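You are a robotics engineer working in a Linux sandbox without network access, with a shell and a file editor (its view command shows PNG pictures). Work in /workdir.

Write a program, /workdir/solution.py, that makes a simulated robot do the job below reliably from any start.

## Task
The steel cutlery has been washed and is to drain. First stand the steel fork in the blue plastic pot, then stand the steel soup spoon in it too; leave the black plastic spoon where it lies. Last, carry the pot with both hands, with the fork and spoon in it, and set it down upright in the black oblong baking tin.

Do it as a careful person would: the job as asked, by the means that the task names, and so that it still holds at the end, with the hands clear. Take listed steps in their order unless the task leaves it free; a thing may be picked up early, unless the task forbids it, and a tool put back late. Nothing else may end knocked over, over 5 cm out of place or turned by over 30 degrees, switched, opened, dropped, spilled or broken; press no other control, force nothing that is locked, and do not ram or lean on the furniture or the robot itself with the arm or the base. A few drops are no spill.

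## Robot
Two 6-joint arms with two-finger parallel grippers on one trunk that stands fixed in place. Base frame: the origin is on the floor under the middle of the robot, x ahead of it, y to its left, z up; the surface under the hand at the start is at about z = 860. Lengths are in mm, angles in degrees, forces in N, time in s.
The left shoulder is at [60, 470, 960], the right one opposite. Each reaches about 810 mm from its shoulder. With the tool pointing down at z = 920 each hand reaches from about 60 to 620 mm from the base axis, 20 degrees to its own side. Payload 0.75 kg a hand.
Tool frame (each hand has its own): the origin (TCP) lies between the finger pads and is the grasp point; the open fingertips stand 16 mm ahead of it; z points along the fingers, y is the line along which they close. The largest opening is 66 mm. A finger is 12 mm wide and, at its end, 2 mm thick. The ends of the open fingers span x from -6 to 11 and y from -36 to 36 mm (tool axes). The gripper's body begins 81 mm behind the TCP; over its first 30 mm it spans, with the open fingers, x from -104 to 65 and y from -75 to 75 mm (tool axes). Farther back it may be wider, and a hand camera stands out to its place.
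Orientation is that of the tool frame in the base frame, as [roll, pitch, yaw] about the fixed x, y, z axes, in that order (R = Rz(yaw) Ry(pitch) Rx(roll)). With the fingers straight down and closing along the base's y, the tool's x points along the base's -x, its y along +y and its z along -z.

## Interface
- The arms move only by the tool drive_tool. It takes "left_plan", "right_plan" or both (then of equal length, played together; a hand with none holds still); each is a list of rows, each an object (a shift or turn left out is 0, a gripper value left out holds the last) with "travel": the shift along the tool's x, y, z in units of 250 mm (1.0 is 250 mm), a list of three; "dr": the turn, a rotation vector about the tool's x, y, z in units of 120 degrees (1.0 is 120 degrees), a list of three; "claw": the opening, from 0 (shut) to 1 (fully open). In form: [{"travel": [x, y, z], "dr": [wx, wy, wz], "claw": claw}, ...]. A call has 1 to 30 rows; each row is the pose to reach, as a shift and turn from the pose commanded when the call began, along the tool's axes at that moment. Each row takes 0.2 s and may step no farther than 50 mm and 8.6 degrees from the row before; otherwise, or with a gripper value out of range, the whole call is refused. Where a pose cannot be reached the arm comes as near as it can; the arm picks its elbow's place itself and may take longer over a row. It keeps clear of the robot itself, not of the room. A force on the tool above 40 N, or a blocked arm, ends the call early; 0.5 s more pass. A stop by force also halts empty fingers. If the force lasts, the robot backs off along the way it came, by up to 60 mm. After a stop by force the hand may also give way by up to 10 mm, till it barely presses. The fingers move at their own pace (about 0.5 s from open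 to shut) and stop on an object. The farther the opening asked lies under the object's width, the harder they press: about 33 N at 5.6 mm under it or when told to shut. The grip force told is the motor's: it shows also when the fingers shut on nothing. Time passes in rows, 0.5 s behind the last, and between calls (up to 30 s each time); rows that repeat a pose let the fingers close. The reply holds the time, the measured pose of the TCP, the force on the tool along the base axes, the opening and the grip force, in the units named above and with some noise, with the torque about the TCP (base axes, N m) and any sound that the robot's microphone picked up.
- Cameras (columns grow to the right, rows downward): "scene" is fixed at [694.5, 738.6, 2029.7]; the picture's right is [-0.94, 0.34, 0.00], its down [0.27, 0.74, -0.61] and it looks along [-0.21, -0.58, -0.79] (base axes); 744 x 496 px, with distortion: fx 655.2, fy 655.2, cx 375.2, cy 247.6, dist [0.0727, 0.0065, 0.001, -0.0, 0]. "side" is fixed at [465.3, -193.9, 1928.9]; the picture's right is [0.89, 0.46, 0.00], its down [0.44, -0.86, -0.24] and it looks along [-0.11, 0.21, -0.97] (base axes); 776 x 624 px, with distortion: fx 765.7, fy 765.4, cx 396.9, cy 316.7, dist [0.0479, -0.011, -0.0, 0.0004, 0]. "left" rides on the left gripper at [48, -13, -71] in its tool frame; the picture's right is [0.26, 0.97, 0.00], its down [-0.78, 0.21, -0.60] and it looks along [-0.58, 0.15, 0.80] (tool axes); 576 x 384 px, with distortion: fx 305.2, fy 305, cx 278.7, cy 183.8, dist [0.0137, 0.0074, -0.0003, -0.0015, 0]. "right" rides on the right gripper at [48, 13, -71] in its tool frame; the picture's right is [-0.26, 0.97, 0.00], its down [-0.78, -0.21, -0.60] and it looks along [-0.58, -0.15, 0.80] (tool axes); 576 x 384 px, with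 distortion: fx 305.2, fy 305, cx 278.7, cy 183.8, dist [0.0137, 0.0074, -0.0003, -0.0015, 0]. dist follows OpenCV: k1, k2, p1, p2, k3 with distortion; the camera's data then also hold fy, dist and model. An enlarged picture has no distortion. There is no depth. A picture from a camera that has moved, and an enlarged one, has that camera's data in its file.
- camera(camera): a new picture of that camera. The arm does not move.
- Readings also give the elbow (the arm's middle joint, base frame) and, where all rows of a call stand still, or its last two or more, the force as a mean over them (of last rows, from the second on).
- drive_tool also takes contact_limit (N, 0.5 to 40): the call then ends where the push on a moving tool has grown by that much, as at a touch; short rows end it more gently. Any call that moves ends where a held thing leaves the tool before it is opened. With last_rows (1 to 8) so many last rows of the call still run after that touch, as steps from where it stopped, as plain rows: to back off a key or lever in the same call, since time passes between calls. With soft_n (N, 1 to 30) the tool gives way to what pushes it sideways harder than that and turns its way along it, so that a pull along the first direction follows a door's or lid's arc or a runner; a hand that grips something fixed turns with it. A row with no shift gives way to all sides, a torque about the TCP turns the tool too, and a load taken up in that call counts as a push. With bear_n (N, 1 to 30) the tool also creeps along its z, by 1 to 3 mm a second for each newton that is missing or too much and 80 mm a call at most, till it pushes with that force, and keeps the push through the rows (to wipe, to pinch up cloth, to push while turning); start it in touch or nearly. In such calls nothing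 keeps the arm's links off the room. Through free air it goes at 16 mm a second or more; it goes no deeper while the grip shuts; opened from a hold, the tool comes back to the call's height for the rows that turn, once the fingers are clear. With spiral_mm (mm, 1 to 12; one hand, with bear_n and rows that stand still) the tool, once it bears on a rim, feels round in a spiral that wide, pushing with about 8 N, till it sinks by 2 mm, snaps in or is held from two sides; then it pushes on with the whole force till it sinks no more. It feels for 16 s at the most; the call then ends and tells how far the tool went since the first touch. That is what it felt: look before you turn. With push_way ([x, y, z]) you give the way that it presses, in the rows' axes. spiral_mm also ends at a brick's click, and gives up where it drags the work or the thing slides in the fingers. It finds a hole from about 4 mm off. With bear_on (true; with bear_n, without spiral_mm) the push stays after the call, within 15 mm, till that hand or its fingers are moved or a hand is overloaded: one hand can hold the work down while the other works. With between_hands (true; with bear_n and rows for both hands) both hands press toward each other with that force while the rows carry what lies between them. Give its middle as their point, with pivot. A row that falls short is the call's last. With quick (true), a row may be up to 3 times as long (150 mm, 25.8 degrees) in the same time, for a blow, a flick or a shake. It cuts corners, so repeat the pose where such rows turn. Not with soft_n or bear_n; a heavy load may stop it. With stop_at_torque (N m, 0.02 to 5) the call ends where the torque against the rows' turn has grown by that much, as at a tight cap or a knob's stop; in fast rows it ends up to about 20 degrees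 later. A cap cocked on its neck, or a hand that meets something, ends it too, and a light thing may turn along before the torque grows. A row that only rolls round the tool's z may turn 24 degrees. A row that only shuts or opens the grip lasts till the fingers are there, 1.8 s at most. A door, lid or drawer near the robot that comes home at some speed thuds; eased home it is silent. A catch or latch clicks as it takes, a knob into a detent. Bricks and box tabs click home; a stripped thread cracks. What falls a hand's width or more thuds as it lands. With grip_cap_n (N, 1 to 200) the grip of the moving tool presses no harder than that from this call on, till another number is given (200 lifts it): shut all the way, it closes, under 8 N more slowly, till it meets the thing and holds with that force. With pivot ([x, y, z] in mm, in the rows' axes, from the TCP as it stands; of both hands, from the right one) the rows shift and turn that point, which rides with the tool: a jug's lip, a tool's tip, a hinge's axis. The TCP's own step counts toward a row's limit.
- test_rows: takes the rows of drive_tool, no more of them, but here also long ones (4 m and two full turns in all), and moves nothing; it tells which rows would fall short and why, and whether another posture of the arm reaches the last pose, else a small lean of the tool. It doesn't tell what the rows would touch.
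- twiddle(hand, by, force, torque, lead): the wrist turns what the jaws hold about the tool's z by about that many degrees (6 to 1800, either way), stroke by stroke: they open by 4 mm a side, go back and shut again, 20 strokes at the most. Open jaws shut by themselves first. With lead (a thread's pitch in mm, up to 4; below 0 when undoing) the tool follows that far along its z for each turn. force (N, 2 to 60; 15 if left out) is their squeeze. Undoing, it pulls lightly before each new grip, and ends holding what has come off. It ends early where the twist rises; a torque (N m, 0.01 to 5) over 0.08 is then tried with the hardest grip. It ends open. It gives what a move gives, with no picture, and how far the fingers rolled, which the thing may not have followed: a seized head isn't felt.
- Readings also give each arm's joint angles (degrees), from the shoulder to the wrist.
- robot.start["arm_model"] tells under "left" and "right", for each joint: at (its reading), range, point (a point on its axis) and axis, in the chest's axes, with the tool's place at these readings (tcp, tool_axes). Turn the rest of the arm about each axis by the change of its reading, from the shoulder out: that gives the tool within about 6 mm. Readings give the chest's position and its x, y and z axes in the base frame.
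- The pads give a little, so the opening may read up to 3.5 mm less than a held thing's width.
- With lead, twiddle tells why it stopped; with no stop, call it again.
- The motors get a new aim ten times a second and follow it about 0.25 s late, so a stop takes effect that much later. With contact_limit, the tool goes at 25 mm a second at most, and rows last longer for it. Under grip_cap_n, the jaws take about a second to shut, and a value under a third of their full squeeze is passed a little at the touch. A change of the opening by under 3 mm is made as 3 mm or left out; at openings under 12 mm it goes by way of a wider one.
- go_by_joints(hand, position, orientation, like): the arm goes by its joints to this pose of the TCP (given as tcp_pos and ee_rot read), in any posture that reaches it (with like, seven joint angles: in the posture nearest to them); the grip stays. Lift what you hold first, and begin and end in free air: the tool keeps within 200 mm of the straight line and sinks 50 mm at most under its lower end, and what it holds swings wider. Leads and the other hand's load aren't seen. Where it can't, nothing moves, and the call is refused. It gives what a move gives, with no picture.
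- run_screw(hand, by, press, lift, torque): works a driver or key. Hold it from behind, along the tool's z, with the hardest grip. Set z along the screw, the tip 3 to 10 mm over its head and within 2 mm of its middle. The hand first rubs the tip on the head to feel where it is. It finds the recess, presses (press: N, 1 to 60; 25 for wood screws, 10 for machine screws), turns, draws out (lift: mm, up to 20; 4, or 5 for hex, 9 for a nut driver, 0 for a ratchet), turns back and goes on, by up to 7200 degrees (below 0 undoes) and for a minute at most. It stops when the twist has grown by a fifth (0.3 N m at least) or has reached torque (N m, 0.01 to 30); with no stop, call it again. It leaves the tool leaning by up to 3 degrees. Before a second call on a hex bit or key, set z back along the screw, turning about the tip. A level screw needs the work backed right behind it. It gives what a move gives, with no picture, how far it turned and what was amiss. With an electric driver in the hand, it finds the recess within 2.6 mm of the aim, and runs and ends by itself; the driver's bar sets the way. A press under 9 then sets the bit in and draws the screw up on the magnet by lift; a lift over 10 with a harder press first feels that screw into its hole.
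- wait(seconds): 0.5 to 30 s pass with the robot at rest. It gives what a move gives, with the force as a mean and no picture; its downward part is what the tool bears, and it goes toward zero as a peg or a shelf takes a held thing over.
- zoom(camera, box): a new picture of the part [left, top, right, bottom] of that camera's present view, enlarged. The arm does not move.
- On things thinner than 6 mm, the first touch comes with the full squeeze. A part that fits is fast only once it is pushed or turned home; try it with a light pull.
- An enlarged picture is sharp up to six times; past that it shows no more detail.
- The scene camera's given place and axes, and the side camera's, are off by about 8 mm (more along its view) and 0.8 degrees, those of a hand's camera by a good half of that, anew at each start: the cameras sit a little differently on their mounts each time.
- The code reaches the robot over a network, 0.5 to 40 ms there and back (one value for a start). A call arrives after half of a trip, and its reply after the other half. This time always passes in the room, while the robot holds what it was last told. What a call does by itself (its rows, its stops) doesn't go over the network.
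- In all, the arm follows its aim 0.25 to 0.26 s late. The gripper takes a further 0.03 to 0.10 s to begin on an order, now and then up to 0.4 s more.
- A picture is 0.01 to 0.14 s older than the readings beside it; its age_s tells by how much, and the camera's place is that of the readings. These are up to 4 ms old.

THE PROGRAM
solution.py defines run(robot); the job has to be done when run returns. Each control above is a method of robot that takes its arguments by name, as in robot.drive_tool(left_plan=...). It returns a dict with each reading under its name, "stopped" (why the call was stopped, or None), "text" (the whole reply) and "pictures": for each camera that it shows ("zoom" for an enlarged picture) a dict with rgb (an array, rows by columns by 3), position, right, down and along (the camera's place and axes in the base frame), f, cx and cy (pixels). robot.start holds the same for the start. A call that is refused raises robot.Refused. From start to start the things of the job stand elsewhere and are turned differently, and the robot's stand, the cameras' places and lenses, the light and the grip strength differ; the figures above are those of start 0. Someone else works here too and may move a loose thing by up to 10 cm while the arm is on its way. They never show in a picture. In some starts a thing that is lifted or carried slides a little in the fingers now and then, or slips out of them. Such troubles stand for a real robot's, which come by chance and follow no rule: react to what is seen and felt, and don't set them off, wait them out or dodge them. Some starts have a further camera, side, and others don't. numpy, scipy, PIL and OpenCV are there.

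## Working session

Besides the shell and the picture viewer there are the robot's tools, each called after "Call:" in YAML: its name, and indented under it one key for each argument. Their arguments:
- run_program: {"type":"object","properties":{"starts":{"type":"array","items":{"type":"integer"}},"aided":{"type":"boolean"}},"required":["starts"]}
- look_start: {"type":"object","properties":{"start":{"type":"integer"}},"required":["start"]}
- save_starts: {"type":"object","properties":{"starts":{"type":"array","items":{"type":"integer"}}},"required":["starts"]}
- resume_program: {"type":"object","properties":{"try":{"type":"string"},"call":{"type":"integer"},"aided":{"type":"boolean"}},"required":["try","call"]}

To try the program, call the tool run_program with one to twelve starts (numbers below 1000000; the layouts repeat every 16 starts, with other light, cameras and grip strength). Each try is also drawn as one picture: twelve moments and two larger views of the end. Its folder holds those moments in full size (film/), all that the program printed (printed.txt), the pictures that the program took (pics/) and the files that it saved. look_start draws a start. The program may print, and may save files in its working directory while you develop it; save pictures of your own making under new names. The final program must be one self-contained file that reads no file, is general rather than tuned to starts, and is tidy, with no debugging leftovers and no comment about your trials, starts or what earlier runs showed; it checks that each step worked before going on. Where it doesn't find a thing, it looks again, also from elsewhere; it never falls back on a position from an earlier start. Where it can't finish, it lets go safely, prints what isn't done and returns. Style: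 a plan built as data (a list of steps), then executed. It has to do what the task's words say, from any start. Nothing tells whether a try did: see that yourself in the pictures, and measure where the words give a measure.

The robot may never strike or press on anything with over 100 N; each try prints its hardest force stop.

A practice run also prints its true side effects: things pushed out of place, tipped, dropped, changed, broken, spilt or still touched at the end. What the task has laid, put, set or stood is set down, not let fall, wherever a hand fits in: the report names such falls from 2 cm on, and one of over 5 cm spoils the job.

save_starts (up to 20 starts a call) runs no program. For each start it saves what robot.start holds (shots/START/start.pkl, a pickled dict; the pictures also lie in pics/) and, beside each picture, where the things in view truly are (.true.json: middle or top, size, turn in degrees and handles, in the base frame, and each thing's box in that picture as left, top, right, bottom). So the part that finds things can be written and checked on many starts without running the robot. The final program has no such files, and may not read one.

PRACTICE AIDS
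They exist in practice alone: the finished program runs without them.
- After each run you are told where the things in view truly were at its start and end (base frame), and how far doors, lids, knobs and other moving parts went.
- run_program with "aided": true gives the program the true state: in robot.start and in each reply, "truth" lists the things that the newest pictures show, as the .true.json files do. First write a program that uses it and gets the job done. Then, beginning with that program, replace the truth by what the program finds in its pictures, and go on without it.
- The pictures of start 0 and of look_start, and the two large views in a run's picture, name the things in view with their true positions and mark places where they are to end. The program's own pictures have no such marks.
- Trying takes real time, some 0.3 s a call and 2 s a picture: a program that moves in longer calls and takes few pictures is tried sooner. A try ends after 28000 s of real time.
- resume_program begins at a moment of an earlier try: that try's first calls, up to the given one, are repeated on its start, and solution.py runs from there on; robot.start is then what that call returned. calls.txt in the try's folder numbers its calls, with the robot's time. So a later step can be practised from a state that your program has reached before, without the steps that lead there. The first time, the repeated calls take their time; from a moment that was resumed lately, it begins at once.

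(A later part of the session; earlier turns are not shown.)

```bash
cd /workdir && ls && cat build.sh && wc -l src/*.py && cat src/a_head.py src/b_vision.py
```

```text
__pycache__
build.sh
devlib.py
exp1.py
exp2.py
exp3.py
exp4.py
exp5.py
mkexp.sh
mkres.sh
mont.py
pic.py
pics
runs
shots
solution.py
src
src_011
src_012
src_015
src_018
src_023
src_027
src_036
src_043
src_044
src_051
src_052
src_054
start0
tmp
tr.sh
#!/bin/bash
cd /workdir
if [ "$1" = final ]; then cat src/a_head.py src/b_vision.py src/c_arm.py src/d_job.py > solution.py
else cat src/a_head.py src/b_vision.py src/c_arm.py src/d_job.py src/z_dev.py > solution.py; fi
python3 -m py_compile solution.py && wc -l solution.py
  142 src/a_head.py
  441 src/b_vision.py
  348 src/c_arm.py
  928 src/d_job.py
   82 src/z_dev.py
   20 src/z_inj.py
   27 src/z_inj2.py
 1988 total
"""Stand the steel fork and the steel soup spoon in the blue pot, then carry the pot
with both hands into the baking tin.

The fixed cameras tell roughly where things are.  Every touch is then aimed with the
hand's own camera, because only that shares the errors of the arm's readings.
Lengths are in mm, angles in degrees, forces in N.
"""
from collections import Counter
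from copy import copy
from dataclasses import dataclass, field, replace
from itertools import compress, product
from typing import Callable

import cv2
import numpy as np
from scipy.fft import irfft2, rfft2
from scipy.optimize import least_squares
from scipy.spatial import cKDTree
from scipy.spatial.transform import Rotation

COUNTER_Z = 860.0
WORK_AREA = (150.0, 780.0, -480.0, 520.0)      # x from, x to, y from, y to
PIECE_AREA = (90.0, *WORK_AREA[1:])            # a handle may jut out over the counter's edge
HANDS = ("left", "right")
UP = np.array([0.0, 0.0, 1.0])

PIECE_LENGTH = 190.0
PIECE_TOP = 5.0                                # a lying handle's upper face over the counter
POT_HEIGHT = 115.0
POT_FLOOR = 7.0
POT_PROFILE = ((0.0, 39.8), (23.0, 43.0), (46.0, 45.3), (69.0, 46.8), (92.0, 47.7), (115.0, 47.5))
POT_RADIUS = 48.0
TIN_HALF = np.array([147.5, 117.5])
TIN_HEIGHT = 35.0
FINGERTIP = 16.0                               # ahead of the TCP
FULL_GAP = 66.0


class Setback(Exception):
    """A step did not work out as planned; it may be tried again."""


# ---------------------------------------------------------------- geometry

def turn(*rotvec):
    return Rotation.from_rotvec(np.radians(rotvec)).as_matrix()


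def turn_of(matrix):
    return np.degrees(Rotation.from_matrix(matrix).as_rotvec())


def level(heading):
    """The level unit vector with this heading."""
    return np.array([np.cos(np.radians(heading)), np.sin(np.radians(heading)), 0.0])


def heading_of(vector):
    return float(np.degrees(np.arctan2(vector[1], vector[0])))


def wrapped(angle):
    return (angle + 180.0) % 360.0 - 180.0


def norm(vector, axis=-1):
    return np.linalg.norm(vector, axis=axis)


@dataclass
class Pose:
    at: np.ndarray
    axes: np.ndarray = field(default_factory=lambda: np.eye(3))

    def place(self, points):
        return np.asarray(points, float) @ self.axes.T + self.at

    def then(self, other):
        return Pose(self.place(other.at), self.axes @ other.axes)

    def inverse(self):
        return Pose(-self.at @ self.axes, self.axes.T)

    def shifted(self, shift):
        return Pose(self.at + shift, self.axes)

    def toward(self, other, share):
        swing = turn(*turn_of(other.axes @ self.axes.T) * share)
        return Pose(self.at + (other.at - self.at) * share, swing @ self.axes)

    @property
    def heading(self):
        return heading_of(self.axes[:, 0])

    @property
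    def tilt(self):
        return float(np.degrees(np.arccos(np.clip(self.axes[2, 2], -1.0, 1.0))))


def on_counter(x, y, heading=0.0, height=0.0):
    return Pose(np.array([x, y, COUNTER_Z + height]), turn(0, 0, heading))


def ring(radius, height, count=36):
    angles = np.linspace(0, 2 * np.pi, count, endpoint=False)
    return np.stack([radius * np.cos(angles), radius * np.sin(angles), np.full(count, height)], 1)


def rounded_box(half, corner, height):
    circle = ring(corner, height, 24) @ turn(0, 0, 7.5).T
    return circle + np.sign(circle) * [*(half - corner), 0.0]


def mirrored(side):
    """A closed flat outline, anticlockwise, from the half of it that has y > 0."""
    side = np.asarray(side, float)
    return np.pad(np.vstack([side * [1, -1], side[::-1]]), ((0, 0), (0, 1)))


def bowl(middle, length, width):
    angles = np.radians(np.linspace(168, 6, 14))
    return list(zip(middle + length * np.cos(angles), width * np.sin(angles)))


# A piece of cutlery has its origin at the end of its handle and its x toward its head.
NECK = 134.0
HANDLE = [(0, 5.0), (2.5, 7.3), (38, 7.3), (NECK, 3.2)]
OUTLINES = {
    "fork": mirrored(HANDLE + [(150.5, 12.3), (159, 12.3), (190, 11.3)]),
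    "spoon": mirrored(HANDLE + bowl(162, 28, 19.2)),
}
PIECE_PARTS = {kind: (points[points[:, 0] <= NECK], points[points[:, 0] >= NECK]) for kind, points in OUTLINES.items()}
# The pot and the tin have their origin in the middle of their foot.
POT_BODY = np.vstack([ring(radius, height) for height, radius in POT_PROFILE])
TIN_BODY = np.vstack([rounded_box(TIN_HALF, 25.0, TIN_HEIGHT), rounded_box(TIN_HALF - 4, 21.0, 2.0)])
# Sections through a finger, from its tip back: x from, x to, y from and y to (both beyond the pad), z.
FINGER_SECTIONS = ((-2.2, 8.4, 0.0, 0.2, 16.0), (-12.5, 14.4, 2.7, 13.6, -14.0), (-27.0, 23.0, 6.4, 32.0, -55.0))


def finger_body(side, gap):
    return np.array([(x, side * (0.518 * gap + y), z) for *spans, z in FINGER_SECTIONS
                     for x in spans[:2] for y in spans[2:]])

# ---------------------------------------------------------------- vision

class View:
    """A picture together with the geometry of its camera."""

    def __init__(self, picture):
        self.rgb = np.asarray(picture["rgb"], np.float32)
        self.eye = np.array(picture["position"], float)
        self.axes = np.array([picture["right"], picture["down"], picture["along"]], float)
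        self.focal = np.array([picture["f"], picture.get("fy", picture["f"])], float)
        self.middle = np.array([picture["cx"], picture["cy"]], float)
        self.dist = np.array(picture.get("dist", np.zeros(5)), float)
        self.clear = np.ones(self.rgb.shape[:2], np.float32)
        self.logs = np.log(cv2.GaussianBlur(self.rgb, (0, 0), 0.7) + 10.0)

    def project(self, points):
        local = (np.asarray(points, float) - self.eye) @ self.axes.T
        flat = np.clip(local[..., :2] / np.maximum(local[..., 2:], 1.0), -4.0, 4.0)
        x, y = flat[..., 0], flat[..., 1]
        k1, k2, p1, p2, k3 = self.dist
        r2 = np.minimum(x * x + y * y, 2.0)
        gain = 1 + r2 * (k1 + r2 * (k2 + r2 * k3))
        bent = np.stack([x * gain + 2 * p1 * x * y + p2 * (r2 + 2 * x * x),
                         y * gain + 2 * p2 * x * y + p1 * (r2 + 2 * y * y)], -1)
        return bent * self.focal + self.middle

    def at_height(self, pixel, z):
        """Where the ray of a pixel meets the level plane at z."""
        flat = cv2.undistortPoints(np.array([[(pixel - self.middle) / self.focal]]), np.eye(3), self.dist)
        ray = np.append(flat.ravel(), 1.0) @ self.axes
        return self.eye + ray * (z - self.eye[2]) / ray[2]

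    def scale_at(self, point):
        """Pixels to a millimetre at this point."""
        return self.focal[0] / max((point - self.eye) @ self.axes[2], 30.0)

    def silhouette(self, points):
        mask = np.zeros(self.clear.shape, np.uint8)
        cv2.fillConvexPoly(mask, cv2.convexHull(np.round(self.project(points)).astype(np.int32)), 1)
        return mask

    def hide(self, points, margin):
        """Leave out of account what a convex body covers, and so many pixels round it."""
        size = 2 * int(margin) + 1
        self.clear[cv2.dilate(self.silhouette(points), np.ones((size, size), np.uint8)) > 0] = 0.0

    def without(self, bodies, margin):
        twin = copy(self)
        twin.clear = self.clear.copy()
        for points in bodies:
            twin.hide(points, margin)
        return twin

    def masked_like(self, other):
        twin = copy(self)
        twin.clear = self.clear * other.clear
        return twin


def sample(image, pixels):
    pixels = np.asarray(pixels, np.float32)
    return cv2.remap(image, pixels[..., 0], pixels[..., 1], cv2.INTER_LINEAR)


def is_blue(rgb):
    red, green, blue = np.moveaxis(rgb, -1, 0)
    return (blue > 1.45 * red + 12) & (green > 0.3 * blue) & (blue > 0.95 * green) & (blue > 40)


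def is_orange(rgb):
    red, green, blue = np.moveaxis(rgb, -1, 0)
    return (red > 70) & (green < 0.84 * red) & (green > 0.42 * red) & (blue < 0.88 * green)


# How much an edge looks like that of a thing, from the logarithms of the colours on its two sides.

def pot_edge(inside, outside):
    step = inside - outside
    bluer = (step[..., 2] - step[..., 0]) * (outside[..., 2] - outside[..., 0] < 0.45)
    brighter = step[..., 2] * (outside[..., 2] < 4.35) * (inside[..., 2] - inside[..., 0] > 0.7)
    return np.maximum(bluer, brighter).clip(0.0) * (inside[..., 2] > inside[..., 0] - 0.05)


def dark_edge(inside, outside):
    return np.clip(outside.max(-1) - inside.max(-1), 0.0, None) * (inside.max(-1) < 4.95)


def steel_edge(inside, outside):
    step = inside - outside
    paler = (step[..., 1] - step[..., 0]) * (outside[..., 0] > 4.2)
    on_orange = outside[..., 0] - outside[..., 1] > 0.14
    return np.maximum(4.0 * paler, 0.4 * norm(step) * ~on_orange)


def any_edge(inside, outside):
    return 1.5 * norm(inside - outside)


def border_points(view, pose, corners, count):
    """Points spread along a closed outline, in the thing's axes, each with a second one a little on."""
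    ends = np.roll(corners, -1, 0)
    lengths = np.sqrt(norm(view.project(pose.place(ends)) - view.project(pose.place(corners)))
                      * norm(ends - corners)) + 1e-9
    reached = np.cumsum(lengths)
    marks = (np.arange(count) + 0.5) / count * reached[-1]
    edge = np.searchsorted(reached, marks)
    along = (ends - corners)[edge]
    points = ends[edge] - along * ((reached[edge] - marks) / lengths[edge])[:, None]
    return points, points + along / (norm(along)[:, None] + 1e-9) * 0.1


def body_border(body, count=160):
    def border(view, pose):
        hull = cv2.convexHull(view.project(pose.place(body)).astype(np.float32), returnPoints=False)
        return border_points(view, pose, body[hull.ravel()], count)
    return border


def piece_border(kind):
    def border(view, pose):
        corners = OUTLINES[kind]
        if (view.eye - pose.at) @ pose.axes[:, 2] > 0:
            corners = corners[::-1]
        return border_points(view, pose, corners, 220)
    return border


def edge_profiles(view, pose, border, edge, reach):
    """The strength of the edge at each pixel step across a thing's border."""
    points, onward = border(view, pose)
    pixels = view.project(pose.place(points))
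    along = view.project(pose.place(onward)) - pixels
    outward = along[:, ::-1] * [1, -1] / (norm(along)[:, None] + 1e-9)
    steps = np.arange(-reach - 2, reach + 3)
    lines = pixels[:, None] + steps[:, None] * outward[:, None]
    colours, clear = sample(view.logs, lines), sample(view.clear, lines) > 0.99
    strength = edge(colours[:, :-4], colours[:, 4:]) + edge(colours[:, 1:-3], colours[:, 3:-1])
    clear = clear[:, :-4] & clear[:, 4:]
    return points, pixels, outward, strength * clear, clear[:, reach]


@dataclass
class Fit:
    pose: Pose
    points: np.ndarray   # along the border, in the thing's axes
    clear: np.ndarray    # whether each is in clear view
    edges: np.ndarray    # how strong an edge the picture has there; 0 for none

    @property
    def seen(self):
        return self.clear.sum() / max(len(self.clear), 1)

    @property
    def support(self):
        return np.count_nonzero(self.edges[self.clear]) / max(self.clear.sum(), 1)

    @property
    def contrast(self):
        return self.edges[self.clear].clip(0.0, 2.5).sum() / max(self.clear.sum(), 1)

    def part(self, chosen):
        return Fit(self.pose, self.points[chosen], self.clear[chosen], self.edges[chosen])

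    def good(self, seen=0.35, support=0.6):
        return self.seen >= seen and self.support >= support


def best_of(fits, **least):
    """The pose of the best supported fit that is good, or None."""
    fit = max((fit for fit in fits if fit.good(**least)), key=lambda fit: fit.support ** 3 * fit.seen, default=None)
    return fit and fit.pose


def fit_outline(view, guess, border, edge, spread, reaches, pivot=(0.0, 0.0, 0.0)):
    """Fit a thing's border to the edges in a picture.

    spread: how far it may be from the guess, along and about its own axes at the pivot.
    reaches: how far to seek the edges in each round, in mm.
    """
    spread, pivot = np.array(spread, float), np.array(pivot, float)

    def posed(change):
        swing = turn(*change[3:] * spread[3:])
        return guess.then(Pose(pivot + change[:3] * spread[:3] - swing @ pivot, swing))

    change = np.zeros(6)
    scale = view.scale_at(guess.place(pivot))
    for reach_mm in reaches:
        reach = max(int(round(reach_mm * scale)), 3)
        points, pixels, outward, strength, clear = edge_profiles(view, posed(change), border, edge, reach)
        steps = np.arange(-reach, reach + 1)
        best = np.argmax(strength / (1 + (steps / reach) ** 2), 1)
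        edges = strength[np.arange(len(best)), best]
        found = edges > 0.3
        if found.sum() < 12:
            return Fit(guess, points, clear, 0.0 * edges)
        weights = strength[found] ** 2 * (np.abs(np.arange(len(steps)) - best[found, None]) <= 1)
        targets = pixels[found] + outward[found] * (weights @ steps / weights.sum(1))[:, None]

        def misses(change):
            gaps = view.project(posed(change).place(points[found])) - targets
            return (gaps * outward[found]).sum(1)

        def costs(change, slack=max(reach / 4, 1.0)):
            miss = misses(change) / slack
            return np.append(0.8 * np.sign(miss) * np.sqrt(np.log1p(miss * miss)), change)

        change = least_squares(costs, change, max_nfev=15).x
    met = found.copy()
    met[found] = np.abs(misses(change)) < max(1.6, 0.9 * scale)
    return Fit(posed(change), points, clear, edges * met)


class Overhead:
    """What a view shows of a level plane, as a map with x down its rows and y along its columns."""

    def __init__(self, view, area, height, pitch):
        self.corner, self.pitch, self.height = np.array(area[::2]), pitch, height
        x, y = np.meshgrid(np.arange(*area[:2], pitch), np.arange(*area[2:], pitch), indexing="ij")
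        pixels = view.project(np.stack([x, y, np.full_like(x, COUNTER_Z + height)], -1))
        self.rgb = sample(cv2.GaussianBlur(view.rgb, (0, 0), 0.7), pixels)
        self.clear = (sample(view.clear, pixels) > 0.99) & ~is_blue(self.rgb)

    def classes(self):
        """Maps of what is steel and of what is black: 1 where it is, -1 where it isn't, 0 where unknown.
        Steel is paler than the counter, and brighter than a dark ground."""
        logs = np.log(self.rgb + 8.0)
        tones = np.dstack([logs[..., 1] - logs[..., 0], logs[..., 1]])
        bare = counter = is_orange(self.rgb) & self.clear
        if counter.sum() < 100:
            return np.zeros(bare.shape, np.float32), np.zeros(bare.shape, np.float32)
        for width in (25.0, 12.0, 8.0):
            weight = bare.astype(np.float32)[..., None]
            total = cv2.GaussianBlur(np.dstack([tones * weight, weight]), (0, 0), width / self.pitch)
            usual = (total[..., :2] + 1e-3 * np.median(tones[counter], 0)) / (total[..., 2:] + 1e-3)
            paler, brighter = np.moveaxis(tones - usual, -1, 0)
            bare = counter & (paler < 0.04)
        dark = np.clip((-0.62 - brighter) / 0.25, 0.0, 1.0)
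        around = np.log(cv2.medianBlur(self.rgb[..., 1].astype(np.uint8), 2 * int(24 / self.pitch) + 1) + 8.0)
        on_dark = around < np.median(tones[counter, 1]) - 0.4
        steel = np.where(on_dark, (tones[..., 1] - around - 0.2) / 0.2, (paler - 0.03) / 0.05).clip(0, 1) * (1 - dark)
        return tuple(((2 * share - 1) * self.clear).astype(np.float32) for share in (steel, dark))

    def room_at(self, points):
        """How far the bare counter reaches round each point."""
        bare = (is_orange(self.rgb) & (np.maximum(*self.classes()) < 0)).astype(np.uint8)
        room = cv2.distanceTransform(cv2.morphologyEx(bare, cv2.MORPH_CLOSE, np.ones((3, 3))), cv2.DIST_L2, 3)
        return self.pitch * sample(room, (np.array(points)[..., :2] - self.corner)[..., ::-1] / self.pitch)

    def search(self, evidence, outline, band, headings, keep=3):
        """The best places of a flat outline: evidence in a band within it and none in a band around."""
        middle = (outline.max(0) + outline.min(0)) / 2
        half = int((norm(outline - middle).max() + band) / self.pitch) + 2
        shape = [cv2.getOptimalDFTSize(size + half + 1) for size in np.maximum(evidence.shape, half)]
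        spectrum = rfft2(evidence, shape)
        best = np.full(evidence.shape, -1.0, np.float32)
        best_heading = np.zeros(evidence.shape, np.float32)
        for heading in headings:
            corners = ((outline - middle) @ turn(0, 0, heading).T)[:, 1::-1] / self.pitch + half
            inside = np.zeros((2 * half + 1,) * 2, np.uint8)
            cv2.fillPoly(inside, [np.round(corners * 16).astype(np.int32)], 1, shift=4)
            within, around = (part * (cv2.distanceTransform(part, cv2.DIST_L2, 3) * self.pitch < band)
                              for part in (inside, 1 - inside))
            kernel = (within / within.sum() - around / around.sum()).astype(np.float32) / 2
            score = irfft2(spectrum * rfft2(kernel[::-1, ::-1], shape), shape)
            score = score[half:half + best.shape[0], half:half + best.shape[1]]
            best_heading[score > best] = heading
            best = np.maximum(best, score)
        places = []
        for _ in range(keep):
            cell = np.unravel_index(best.argmax(), best.shape)
            centre = on_counter(*self.corner + np.array(cell) * self.pitch, best_heading[cell], self.height)
            places.append((float(best[cell]), centre.then(Pose(-middle * [1, 1, 0]))))
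            cv2.circle(best, (int(cell[1]), int(cell[0])), int(45 / self.pitch), -1.0, -1)
        return places


def area_round(point, half):
    return point[0] - half, point[0] + half, point[1] - half, point[1] + half


def middle_of(piece):
    return piece.place([PIECE_LENGTH / 2, 0, 0])


def reversed_piece(piece):
    return piece.then(Pose(np.array([PIECE_LENGTH, 0.0, 0.0]), turn(0, 0, 180)))


def spot_pot(view):
    """Roughly where the pot stands: the blue patch over the counter that is nearest to its size."""
    mask = cv2.morphologyEx((is_blue(view.rgb) * view.clear).astype(np.uint8), cv2.MORPH_CLOSE,
                            np.ones((7, 7), np.uint8))
    _, _, stats, centres = cv2.connectedComponentsWithStats(mask)
    places = []
    for size, centre in zip(stats[1:, cv2.CC_STAT_AREA], centres[1:]):
        x, y, _ = view.at_height(centre, COUNTER_Z + 0.58 * POT_HEIGHT)
        if size > 80 and WORK_AREA[0] < x < WORK_AREA[1] and WORK_AREA[2] < y < WORK_AREA[3]:
            pot = on_counter(x, y)
            share = size / max((view.silhouette(pot.place(POT_BODY)) * view.clear).sum(), 1)
            places.append((min(share, 1 / share), pot))
    share, pot = max(places, key=lambda place: place[0], default=(0.0, None))
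    return pot if share > 0.3 else None


def fit_pot(view, guess, spread=(30, 30, 0.3, 0.1, 0.1, 0.01), reaches=(20, 12, 6, 3, 2)):
    return fit_outline(view, guess, body_border(POT_BODY), pot_edge, spread, reaches, (0, 0, POT_HEIGHT / 2))


def find_pot(view, support):
    """The pot, if it stands upright."""
    guess = spot_pot(view)
    return guess and best_of([fit_pot(view, guess)], seen=0.4, support=support)


def blueness(view, pots):
    """For each pose of the pot, by how many pixels the blue outweighs the rest within its outline."""
    worth = (2.0 * is_blue(view.rgb) - 1.0) * view.clear
    return np.array([worth[view.silhouette(pot.place(POT_BODY)) > 0].sum() for pot in pots])


def bluest_near(view, guess, stiffness):
    """The pot, shifted level so that its outline takes in the most blue; each square mm of shift costs some pixels."""
    best = np.zeros(3)
    for pitch in (14.0, 5.0, 2.0):
        shifts = best + pitch * np.array(list(product(range(-3, 4), range(-3, 4), [0])))
        best = shifts[np.argmax(blueness(view, map(guess.shifted, shifts)) - stiffness * norm(shifts) ** 2)]
    return guess.shifted(best)


def pot_near(view, guess, heights=()):
    """The pot as a hand camera shows it near a guess, though the fingers hide much of it; or None.
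    From the side, a wrong height passes for a wrong distance, so there other heights are to be tried too."""
    nearest, *others = (bluest_near(view, guess.shifted(UP * z), 0.03) for z in (0.0, *heights))
    seeds = [nearest.shifted(UP * z) for z in (0.0, -10.0, 10.0)] + others
    fits = [fit_pot(view, seed, (12, 12, 10, 3, 3, 0.01), (9, 5, 3, 2, 1.5)) for seed in seeds]
    return best_of(fits, seen=0.15, support=0.6)


def pot_by_rim(view, guess):
    """The pot from the bit of it that a hand sees from just over its mouth; the guess if no blue shows."""
    pot = bluest_near(view, guess, 0.5)
    return pot if blueness(view, [pot])[0] > 50.0 else guess


def pot_mismatch(view, pot):
    """The share of the pixels in and just around a pot's expected outline that gainsay it."""
    inner, outer, near = (view.silhouette(pot.place(POT_BODY * [scale, scale, 1.0])) * view.clear > 0
                          for scale in (0.72, 1.28, 2.0))
    warm = view.rgb[..., 0] > view.rgb[..., 2] + 25
    wrong = (inner & warm).sum() + (near & ~outer & is_blue(view.rgb)).sum()
    return wrong / (inner.sum() + 400.0)


def new_over_rim(before, after, pot):
    """The area that has changed between two views of a fixed camera, where handles stand out of the pot."""
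    crown = after.silhouette(pot.place(np.vstack([ring(POT_RADIUS, POT_HEIGHT), ring(85.0, 180.0)])))
    changed = (np.abs(after.logs - before.logs).max(-1) > 0.25).astype(np.uint8)
    changed = cv2.morphologyEx(changed, cv2.MORPH_OPEN, np.ones((2, 2), np.uint8))
    return (changed * crown * before.clear * after.clear).sum() / after.scale_at(pot.place(UP * POT_HEIGHT)) ** 2


def grounded(view, pose, height=0.0):
    """A fitted pose brought back to the counter, from which a camera's error along its view has taken it."""
    x, y, _ = view.at_height(view.project(pose.at), COUNTER_Z + height)
    return on_counter(x, y, pose.heading, height)


def fit_tin(view, guess, reaches=(14, 8, 4, 3)):
    fit = fit_outline(view, guess, body_border(TIN_BODY, 240), dark_edge, (20, 20, 4, 0.5, 0.5, 6), reaches)
    return replace(fit, pose=grounded(view, fit.pose))


def find_tin(view):
    """The tin, by its black rim on the counter."""
    overhead = Overhead(view, (WORK_AREA[0], WORK_AREA[1] + 80, *WORK_AREA[2:]), 0.7 * TIN_HEIGHT, 3.0)
    bright = overhead.rgb.max(-1)
    counter = is_orange(overhead.rgb) & (bright > 0.6 * np.percentile(bright, 80))
    evidence = np.where(counter, -1.0, bright < 0.45 * np.percentile(bright, 80)) * overhead.clear
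    places = overhead.search(evidence.astype(np.float32), rounded_box(TIN_HALF, 25.0, 0.0), 14.0, range(0, 180, 3))
    fits = [fit_tin(view, on_counter(tin.at[0] + x, tin.at[1] + y, tin.heading)) for score, tin in places
            for x, y in product((0, -18, 18), repeat=2) if score > max(0.2, 0.7 * places[0][0])]
    fit = max((fit for fit in fits if fit.good(0.35, 0.7)), key=lambda fit: fit.contrast, default=None)
    return fit and fit.pose


def piece_places(view, kind, area, pitch=1.5):
    """The places that look most like this piece of steel cutlery, best first."""
    overhead = Overhead(view, area, PIECE_TOP, pitch)
    places = overhead.search(overhead.classes()[0], OUTLINES[kind], 9.0, range(0, 360, 3), keep=6)
    return [piece for score, piece in places if score > 0.25]


def fit_piece(view, kind, guess, spread=(15, 15, 6, 2, 2, 8), reaches=(8, 4, 2, 1.5, 1.5), pivot=(60, 0, 0)):
    return fit_outline(view, guess, piece_border(kind), steel_edge, spread, reaches, pivot)


def is_steel(view, piece):
    """Whether a piece's handle is too bright, against the counter beside it, to be of black plastic."""
    pixels = view.project(piece.place([np.linspace([8, y, 0], [110, y, 0], 30) for y in (0, -15, 15)]))
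    clear = (sample(view.clear, pixels) > 0.99).all(0)
    middle, *sides = sample(view.logs, pixels)[:, clear, :2].mean(-1)
    return clear.sum() >= 8 and np.median(middle - np.mean(sides, 0)) > -0.68


def recognise(view, kind, guess, rivals, lead=0.04):
    """Fit a piece near the guess, either way round; None unless it fits well, and by this lead over its rivals."""
    def fitted(name):
        fits = [fit_piece(view, name, pose.then(Pose(np.array([x, 0.0, 0.0]))))
                for pose, x in product((guess, reversed_piece(guess)), (0.0, -10.0, 10.0))]
        return max(fits, key=lambda fit: fit.support)

    fit = fitted(kind)
    handle, end = (fit.part(fit.points[:, 0] < length) for length in (NECK, 3.0))
    plain = fit.good(0.5, 0.77) and handle.good(0.5, 0.9) and (end.seen < 0.5 or end.support > 0.5)
    if plain and is_steel(view, fit.pose) and all(fitted(rival).support < fit.support - lead for rival in rivals):
        return fit.pose
    return None


def clutter_beside(view, piece):
    """Points of other things that lie beside a piece's handle, in the piece's axes."""
    overhead = Overhead(view, area_round(piece.place([50, 0, 0]), 90.0), PIECE_TOP, 1.5)
    covered = cv2.morphologyEx((np.maximum(*overhead.classes()) > 0).astype(np.uint8), cv2.MORPH_OPEN,
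                               np.ones((3, 3), np.uint8))
    points = overhead.corner + np.argwhere(covered) * overhead.pitch
    points = (points - piece.at[:2]) @ turn(0, 0, piece.heading)[:2, :2]
    return points[np.abs(points[:, 1]) > 12.0]


def fit_fingers(view, tool, gap):
    """Where the tool is by the look of its fingertips."""
    def border(view, pose):
        parts = [body_border(finger_body(side, gap)[:8], 240)(view, pose) for side in (-1, 1)]
        points, onward = (np.vstack(part) for part in zip(*parts))
        return points[points[:, 2] > -10], onward[points[:, 2] > -10]

    fits = [fit_outline(view, tool.then(Pose(np.array([x, 0.0, z]))), border, dark_edge, (6, 4, 7, 0.3, 0.3, 0.4),
                        (8, 4, 2, 1, 1), (0, 0, FINGERTIP)) for x, z in ((0, 0), *product((-4, 4), (-7, 7)))]
    return max(fits, key=lambda fit: fit.support)
```

```bash
cd /workdir && cat src/c_arm.py
```

```text
# ---------------------------------------------------------------- arms

def box_points(*spans, pitch=14.0):
    grids = [np.linspace(low, high, int(np.ceil((high - low) / pitch)) + 1) for low, high in spans]
    return np.array(list(product(*grids)))


# The hand without its fingers, in tool axes: rail, carriage, motor, housing and camera.
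HAND_BODY = np.vstack([
    box_points((-22, 22), (-76, 76), (-102, -76)),
    box_points((-36, 33), (-40, 40), (-104, -90)),
    box_points((-38, 28), (-28, 28), (-200, -104), pitch=22),
    box_points((-116, -36), (-24, 24), (-142, -103), pitch=18),
    box_points((22, 66), (-23, 23), (-96, -68)),
])
LINK_RADIUS = 48.0
TOUCH_STEP = 1.6
TOUCH_FORCE = 11.0
STIFFNESS = np.array([2.8, 5.0, 6.0, 1.5, 2.5, 1.0])       # N m for a degree, shoulder to wrist


def hand_points(gap):
    fingers = [finger_body(side, gap).reshape(-1, 4, 3) for side in (-1, 1)]
    return np.vstack([HAND_BODY] + [np.linspace(a, b, 6).reshape(-1, 3)
                                    for finger in fingers for a, b in zip(finger, finger[1:])])


def about(axis, angle):
    c, s = np.cos(np.radians(angle)), np.sin(np.radians(angle))
    if axis == "z":
        return np.array([[c, -s, 0], [s, c, 0], [0, 0, 1]])
    return np.array([[c, 0, s], [0, 1, 0], [-s, 0, c]])


def pointing(heading, pitch=0.0):
    """Tool axes with the fingers down and -x toward the heading, then swung toward it by pitch."""
    return about("z", heading) @ about("y", 180.0 - pitch)


class Arm:
    """One arm's kinematics, and what was last asked of it."""

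    def __init__(self, hand, start):
        model = start["arm_model"][hand]
        chest = Pose(np.array(start["chest position"]), np.array(start["chest axes"]).T)
        shoulder, elbow, wrist, tcp = chest.place([model["point"][i] for i in (1, 3, 5)] + [model["tcp"]])
        self.hand, self.side = hand, 1.0 if hand == "right" else -1.0
        self.shoulder = shoulder
        self.upper, self.fore, self.tool = norm(elbow - shoulder), norm(wrist - elbow), norm(tcp - wrist)
        ahead = (elbow - shoulder) @ level(self.side * model["at"][0])
        self.crank = np.degrees(np.arctan2(ahead, (elbow - shoulder)[2])) - model["at"][1]
        self.limits = np.delete(np.array(model["range"]), 2, 0)
        self.read(start)
        self.forget_aim()

    def read(self, reply):
        axes = Rotation.from_euler("xyz", reply[self.hand + "_ee_rot"], degrees=True).as_matrix()
        self.pose = Pose(np.array(reply[self.hand + "_tcp_pos"], float), axes)
        self.joints = np.delete(np.array(reply[self.hand + "_joint angles"], float), 2)
        self.gap = reply[self.hand + "_finger_gap"]
        self.force = np.array(reply[self.hand + "_contact_force"], float)

    def forget_aim(self):
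        """After a stop the robot holds the arm where it is, against gravity alone."""
        self.aim, self.sense, self.push = self.joints, np.zeros(6), np.zeros(3)
        self.command = self.command_for(self.joints)

    def skeleton(self, joints):
        """The elbow, the wrist and the tool's pose."""
        waist = about("z", self.side * joints[0])
        elbow = self.shoulder + waist @ about("y", joints[1] + self.crank)[:, 2] * self.upper
        axes = waist @ about("y", joints[1] + joints[2])
        wrist = elbow + axes[:, 2] * self.fore
        axes = axes @ about("z", self.side * joints[3]) @ about("y", joints[4]) @ about("z", self.side * joints[5])
        return elbow, wrist, Pose(wrist + axes[:, 2] * self.tool, axes)

    def forward(self, joints):
        return self.skeleton(joints)[2]

    def stretch(self, pose):
        return norm(pose.at - pose.axes[:, 2] * self.tool - self.shoulder)

    def inverse(self, pose):
        """The joint angles for a pose, elbow up and wrist bent forward; None where out of reach."""
        way = pose.at - pose.axes[:, 2] * self.tool - self.shoulder
        far = norm(way)
        if not 90.0 < far < self.upper + self.fore - 4.0:
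            return None
        slope = np.arccos(way[2] / far)
        upper = slope - np.arccos((self.upper ** 2 + far ** 2 - self.fore ** 2) / (2 * self.upper * far))
        fore = slope + np.arccos((self.fore ** 2 + far ** 2 - self.upper ** 2) / (2 * self.fore * far))
        waist, upper, fore = heading_of(way), np.degrees(upper) - self.crank, np.degrees(fore)
        rest = (about("z", waist) @ about("y", fore)).T @ pose.axes
        roll, bend, spin = np.degrees([np.arctan2(rest[1, 2], rest[0, 2]), np.arccos(np.clip(rest[2, 2], -1, 1)),
                                       np.arctan2(rest[2, 1], -rest[2, 0])])
        return np.array([self.side * waist, upper, fore - upper, self.side * roll, bend, self.side * spin])

    def leeway(self, poses):
        """The fewest degrees that the joints keep from their limits and from a straight wrist."""
        joints = [self.inverse(pose) for pose in poses]
        if any(each is None for each in joints) or np.abs(np.diff(joints, axis=0)).max(initial=0) > 90:
            return -90.0
        joints = np.array(joints)
        return min((joints - self.limits[:, 0]).min(), (self.limits[:, 1] - joints).min(), joints[:, 4].min() - 7)

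    def lag(self, joints):
        """How far the joints rest from their command: sag by gravity, and friction against the last motion."""
        upper, fore = np.radians([joints[1] + self.crank, joints[1] + joints[2]])
        outward = self.forward(joints).axes[:, 2] @ level(self.side * joints[0])
        load = np.sin(upper) + 0.6 * np.sin(fore) + 0.1 * outward
        sag = np.array([0.0, 0.17 + 1.03 * load, 0.4, 0.0, 0.06, 0.0])
        friction = np.array([0.14, 0.52 + 0.52 * load, 0.37, 0.14, 0.22, 0.1])
        return sag - 0.92 * friction * self.sense

    def command_for(self, joints):
        """The pose to command so that the arm comes to these joint angles, pressing with self.push."""
        self.sense = np.clip(self.sense + (joints - self.aim) / 0.06, -1.0, 1.0)
        self.aim = joints
        offset = -self.lag(joints)
        if self.push.any():
            at = self.forward(joints).at
            levers = np.array([self.forward(joints + step).at - at for step in np.eye(6) * 0.1]) / np.radians(100.0)
            offset += levers @ self.push / STIFFNESS
        return self.forward(np.clip(joints + offset, *self.limits.T))

    def line(self, goal, step):
        """Joint angles along the straight way from the present aim to a pose."""
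        begin = self.forward(self.aim)
        count = int(max(norm(goal.at - begin.at) / step, norm(turn_of(goal.axes @ begin.axes.T)) / 5.0)) + 1
        path = [self.inverse(begin.toward(goal, share)) for share in np.linspace(0, 1, count + 1)[1:]]
        if any(joints is None for joints in path) or np.abs(np.diff([self.aim, *path], axis=0)).max() > 60:
            raise Setback(f"the {self.hand} hand cannot reach that far")
        return path

    def links(self, joints):
        elbow, wrist, _ = self.skeleton(joints)
        return np.vstack([np.linspace(self.shoulder, elbow, 8)[3:], np.linspace(elbow, wrist, 10)])

    def bodies(self):
        """Convex bodies that cover the arm and its hand as they are now."""
        elbow, wrist, _ = self.skeleton(self.joints)
        disc = ring(LINK_RADIUS, 0.0, 8)
        links = [np.vstack([begin + disc, end + disc]) for begin, end in ((self.shoulder, elbow), (elbow, wrist))]
        fingers = [finger_body(side, self.gap) for side in (-1, 1)]
        return links + [self.pose.place(part) for part in (HAND_BODY, *fingers)]


@dataclass
class Room:
    """What is known to stand in the hands' way."""
    pot: Pose = None
    tin: Pose = None
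    standing: dict = field(default_factory=dict)           # kind of piece: the heading of its lean

    def moved(self, motion):
        return replace(self, pot=self.pot and motion.then(self.pot), tin=self.tin and motion.then(self.tin))

    def clearance(self, points):
        gaps = [np.full(len(points), 200.0)]
        if self.pot is not None:
            local = points - self.pot.at
            gaps.append(outside(norm(local[:, :2]) - POT_RADIUS, local[:, 2] - POT_HEIGHT))
            for heading in self.standing.values():
                handle = np.linspace(level(heading) * 40 + UP * POT_HEIGHT, level(heading) * 72 + UP * 178, 5)
                gaps.append(norm(local[:, None] - handle).min(1) - 22.0)
        if self.tin is not None:
            local = self.tin.inverse().place(points)
            from_wall = np.abs(outside(*(np.abs(local[:, :2]) - TIN_HALF + 6.0).T)) - 6.0
            gaps.append(outside(from_wall, local[:, 2] - TIN_HEIGHT))
        return np.min(gaps, 0)


def outside(*excesses):
    """The signed distance from a solid, from how far a point lies beyond each of its bounds."""
    excesses = np.stack(excesses, -1)
    return norm(np.maximum(excesses, 0.0)) + np.minimum(excesses.max(-1), 0.0)


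class Rig:
    """The robot's two arms and its cameras."""

    def __init__(self, robot):
        self.robot = robot
        self.arms = {hand: Arm(hand, robot.start) for hand in HANDS}
        self.fixed_cameras = [name for name in ("scene", "side") if name in robot.start["pictures"]]
        self.wide = {name: View(robot.start["pictures"][name]) for name in self.fixed_cameras}
        self.mount_errors = {hand: [] for hand in HANDS}
        for hand, arm in self.arms.items():
            self.hand_view(arm, robot.start["pictures"][hand])

    def other(self, arm):
        return self.arms["left" if arm.hand == "right" else "right"]

    def drive(self, paths, claw=None, hold=1):
        """Play joint paths, one to an arm, together."""
        count = max(len(path) for path in paths.values())
        commands = {}
        for arm, path in paths.items():
            path = np.array([arm.aim, *path])
            marks = np.linspace(0, len(path) - 1, count + 1)
            path = np.array([np.interp(marks, np.arange(len(path)), column) for column in path.T]).T
            first = path[0] + np.clip(path[1] - path[0], -0.13, 0.13)      # takes up the friction
            commands[arm] = [arm.command] + [arm.command_for(joints) for joints in (first, *path[1:])]
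        rows = []
        for index in range(count + 1):
            steps = [poses[index].inverse().then(poses[index + 1]) for poses in commands.values()]
            parts = int(max(max(norm(step.at) / 45.0, norm(turn_of(step.axes)) / 8.0) for step in steps)) + 1
            rows += [{arm: poses[index].toward(poses[index + 1], (part + 1) / parts) for arm, poses in commands.items()}
                     for part in range(parts)]
        rows += rows[-1:] * hold
        for begin in range(0, len(rows), 30):
            self.send(rows[begin:begin + 30], {} if claw is None else {"claw": claw})

    def send(self, rows, fingers):
        plans = {}
        for arm in rows[0]:
            steps = [arm.command.inverse().then(row[arm]) for row in rows]
            plans[arm.hand + "_plan"] = [{"travel": (step.at / 250.0).tolist(),
                                          "dr": (turn_of(step.axes) / 120.0).tolist(), **fingers} for step in steps]
        reply = self.robot.drive_tool(**plans)
        for arm in self.arms.values():
            arm.read(reply)
        for arm, pose in rows[-1].items():
            arm.command = pose
            if reply["stopped"]:
                arm.forget_aim()
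        if reply["stopped"]:
            raise Setback(reply["stopped"])

    def move(self, goals, step=25.0, **options):
        """Go straight to a pose with each of these arms."""
        self.drive({arm: arm.line(goal, step) for arm, goal in goals.items()}, **options)

    def settle(self, goals, step=15.0, within=2.0, **options):
        """Go straight to the poses, and make up for what the readings show to be missing."""
        self.move(goals, step, **options)
        for _ in range(2):
            misses = {arm: goal.at - arm.pose.at for arm, goal in goals.items()}
            if max(norm(miss) for miss in misses.values()) < within:
                break
            self.move({arm: arm.forward(arm.aim).shifted(np.clip(miss, -6, 6)) for arm, miss in misses.items()})

    def grip(self, arms, claw):
        self.drive({arm: [arm.aim] for arm in arms}, claw=claw, hold=5)

    def lower_to_touch(self, arms, farthest):
        """Go down in small steps till the readings no longer follow, or the force rises; tells whether they did."""
        heights, forces = [np.mean([arm.pose.at[2] for arm in arms])], []
        for _ in range(int(farthest / TOUCH_STEP)):
            self.move({arm: arm.forward(arm.aim).shifted(-TOUCH_STEP * UP) for arm in arms}, hold=0)
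            heights.append(np.mean([arm.pose.at[2] for arm in arms]))
            forces.append(np.mean([arm.force[2] for arm in arms]))
            stalled = len(heights) > 3 and heights[-4] - heights[-1] < TOUCH_STEP
            if stalled or forces[-1] > np.median(forces[:3]) + TOUCH_FORCE:
                return True
        return False

    def hover(self, arm, height):
        """Lift off what the hand touches and come down again till it reads this much above it."""
        goal = arm.pose.at[2] + height
        self.move({arm: arm.forward(arm.aim).shifted((height + 9.0) * UP)}, step=5.0, hold=0)
        for _ in range(10):
            above = arm.pose.at[2] - goal
            if above < 0.3:
                break
            self.move({arm: arm.forward(arm.aim).shifted(-min(0.6 * above + 0.2, 3.0) * UP)}, hold=0)

    def rise(self, arm, height, **options):
        """Go straight up to this height, or as near to it as the joints allow."""
        here = arm.forward(arm.aim)
        poses = [here.shifted(UP * lift) for lift in np.arange(height - here.at[2], 0.0, -15.0)]
        goal = next((pose for pose in poses if arm.leeway([pose]) > 3.0 and arm.stretch(pose) < 580.0), None)
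        if goal is not None:
            self.move({arm: goal}, **options)

    def path_clearance(self, arm, path, room, load=()):
        """The least distance of the arm, its hand and its load from the room and from the other arm."""
        other = self.other(arm)
        bodies = ((cKDTree(other.forward(other.aim).place(hand_points(FULL_GAP))), 10.0),
                  (cKDTree(other.links(other.aim)), LINK_RADIUS + 10.0))
        shape = np.vstack([hand_points(arm.gap), *load])
        hand = np.vstack([arm.forward(joints).place(shape) for joints in path])
        links = np.vstack([arm.links(joints) for joints in path])
        gaps = []
        for points, radius in ((hand, 0.0), (links, LINK_RADIUS)):
            gaps += [room.clearance(points).min() - radius, points[:, 2].min() - COUNTER_Z - radius]
            gaps += [tree.query(points, distance_upper_bound=200.0)[0].min() - girth - radius for tree, girth in bodies]
        return min(gaps)

    def route(self, arm, begin, end, room, load=()):
        """A path through joint space, arched as high as it needs to be, and its clearance."""
        span = np.abs(end - begin)
        count = int(max(span[:3].max() / 3.0, span[3:].sum() / 7.0, 3))
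        shares = (1 - np.cos(np.linspace(0, np.pi, int(1.3 * count) + 1)))[:, None] / 2
        wanted = min(self.path_clearance(arm, [begin, end], room, load) - 3.0, 40.0)
        routes = []
        for arch in (0.0, 8.0, 16.0, 26.0):
            path = begin + (end - begin) * shares - arch * np.sqrt(np.sin(np.pi * shares).clip(0)) * np.eye(6)[1]
            path = np.clip(path, *(arm.limits + [2.0, -2.0]).T)
            routes.append((self.path_clearance(arm, path[::2], room, load), path[1:]))
            if routes[-1][0] >= wanted:
                break
        return max(routes, key=lambda route: route[0])

    def travel(self, arm, goal, room, load=(), **options):
        """Go through free air to a pose, however the wrist has to turn for it."""
        end = arm.inverse(goal)
        if end is None:
            raise Setback(f"the {arm.hand} hand cannot reach that far")
        clearance, path = self.route(arm, arm.aim, end, room, load)
        if clearance < min(8.0, self.path_clearance(arm, [arm.aim], room, load) - 3.0):
            raise Setback(f"no clear way for the {arm.hand} hand")
        self.drive({arm: path}, **options)

    def anchor(self, arm):
        """Give the present command again as an absolute pose, so that no error stays in the relative ones."""
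        angles = Rotation.from_matrix(arm.command.axes).as_euler("xyz", degrees=True)
        arm.read(self.robot.go_by_joints(hand=arm.hand, position=arm.command.at.tolist(), orientation=angles.tolist(),
                                         like=np.insert(arm.aim, 2, 0.0).tolist()))

    def look(self, camera):
        picture = self.robot.camera(camera=camera)["pictures"][camera]
        if camera in HANDS:
            return self.hand_view(self.arms[camera], picture)
        return View(picture).without([body for arm in self.arms.values() for body in arm.bodies()], 6)

    def look_closely(self, camera, points):
        """An enlarged picture of these points from a fixed camera; None if they are out of its view."""
        wide = self.wide[camera]
        pixels, size = wide.project(points), wide.clear.shape[::-1]
        low, high = np.clip([pixels.min(0), pixels.max(0)], 0, size).astype(int)
        if (high - low).min() < 20:
            return None
        return View(self.robot.zoom(camera=camera, box=[*low.tolist(), *high.tolist()])["pictures"]["zoom"])

    def hand_view(self, arm, picture):
        """A hand camera's view, set right by where it shows the fingertips, with the fingers left out."""
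        view, errors = View(picture), self.mount_errors[arm.hand]
        if arm.gap > 30.0 and len(errors) < 5:
            fit = fit_fingers(view, arm.pose, arm.gap)
            if fit.good(0.9, 0.93):
                errors.append(arm.pose.inverse().then(fit.pose).place([0, 0, FINGERTIP]) - [0, 0, FINGERTIP])
        if errors:
            view.eye -= arm.pose.axes @ np.median(errors, 0)
        for side in (-1, 1):
            view.hide(arm.pose.place(finger_body(side, arm.gap)), 6 if errors else 16)
        return view
```

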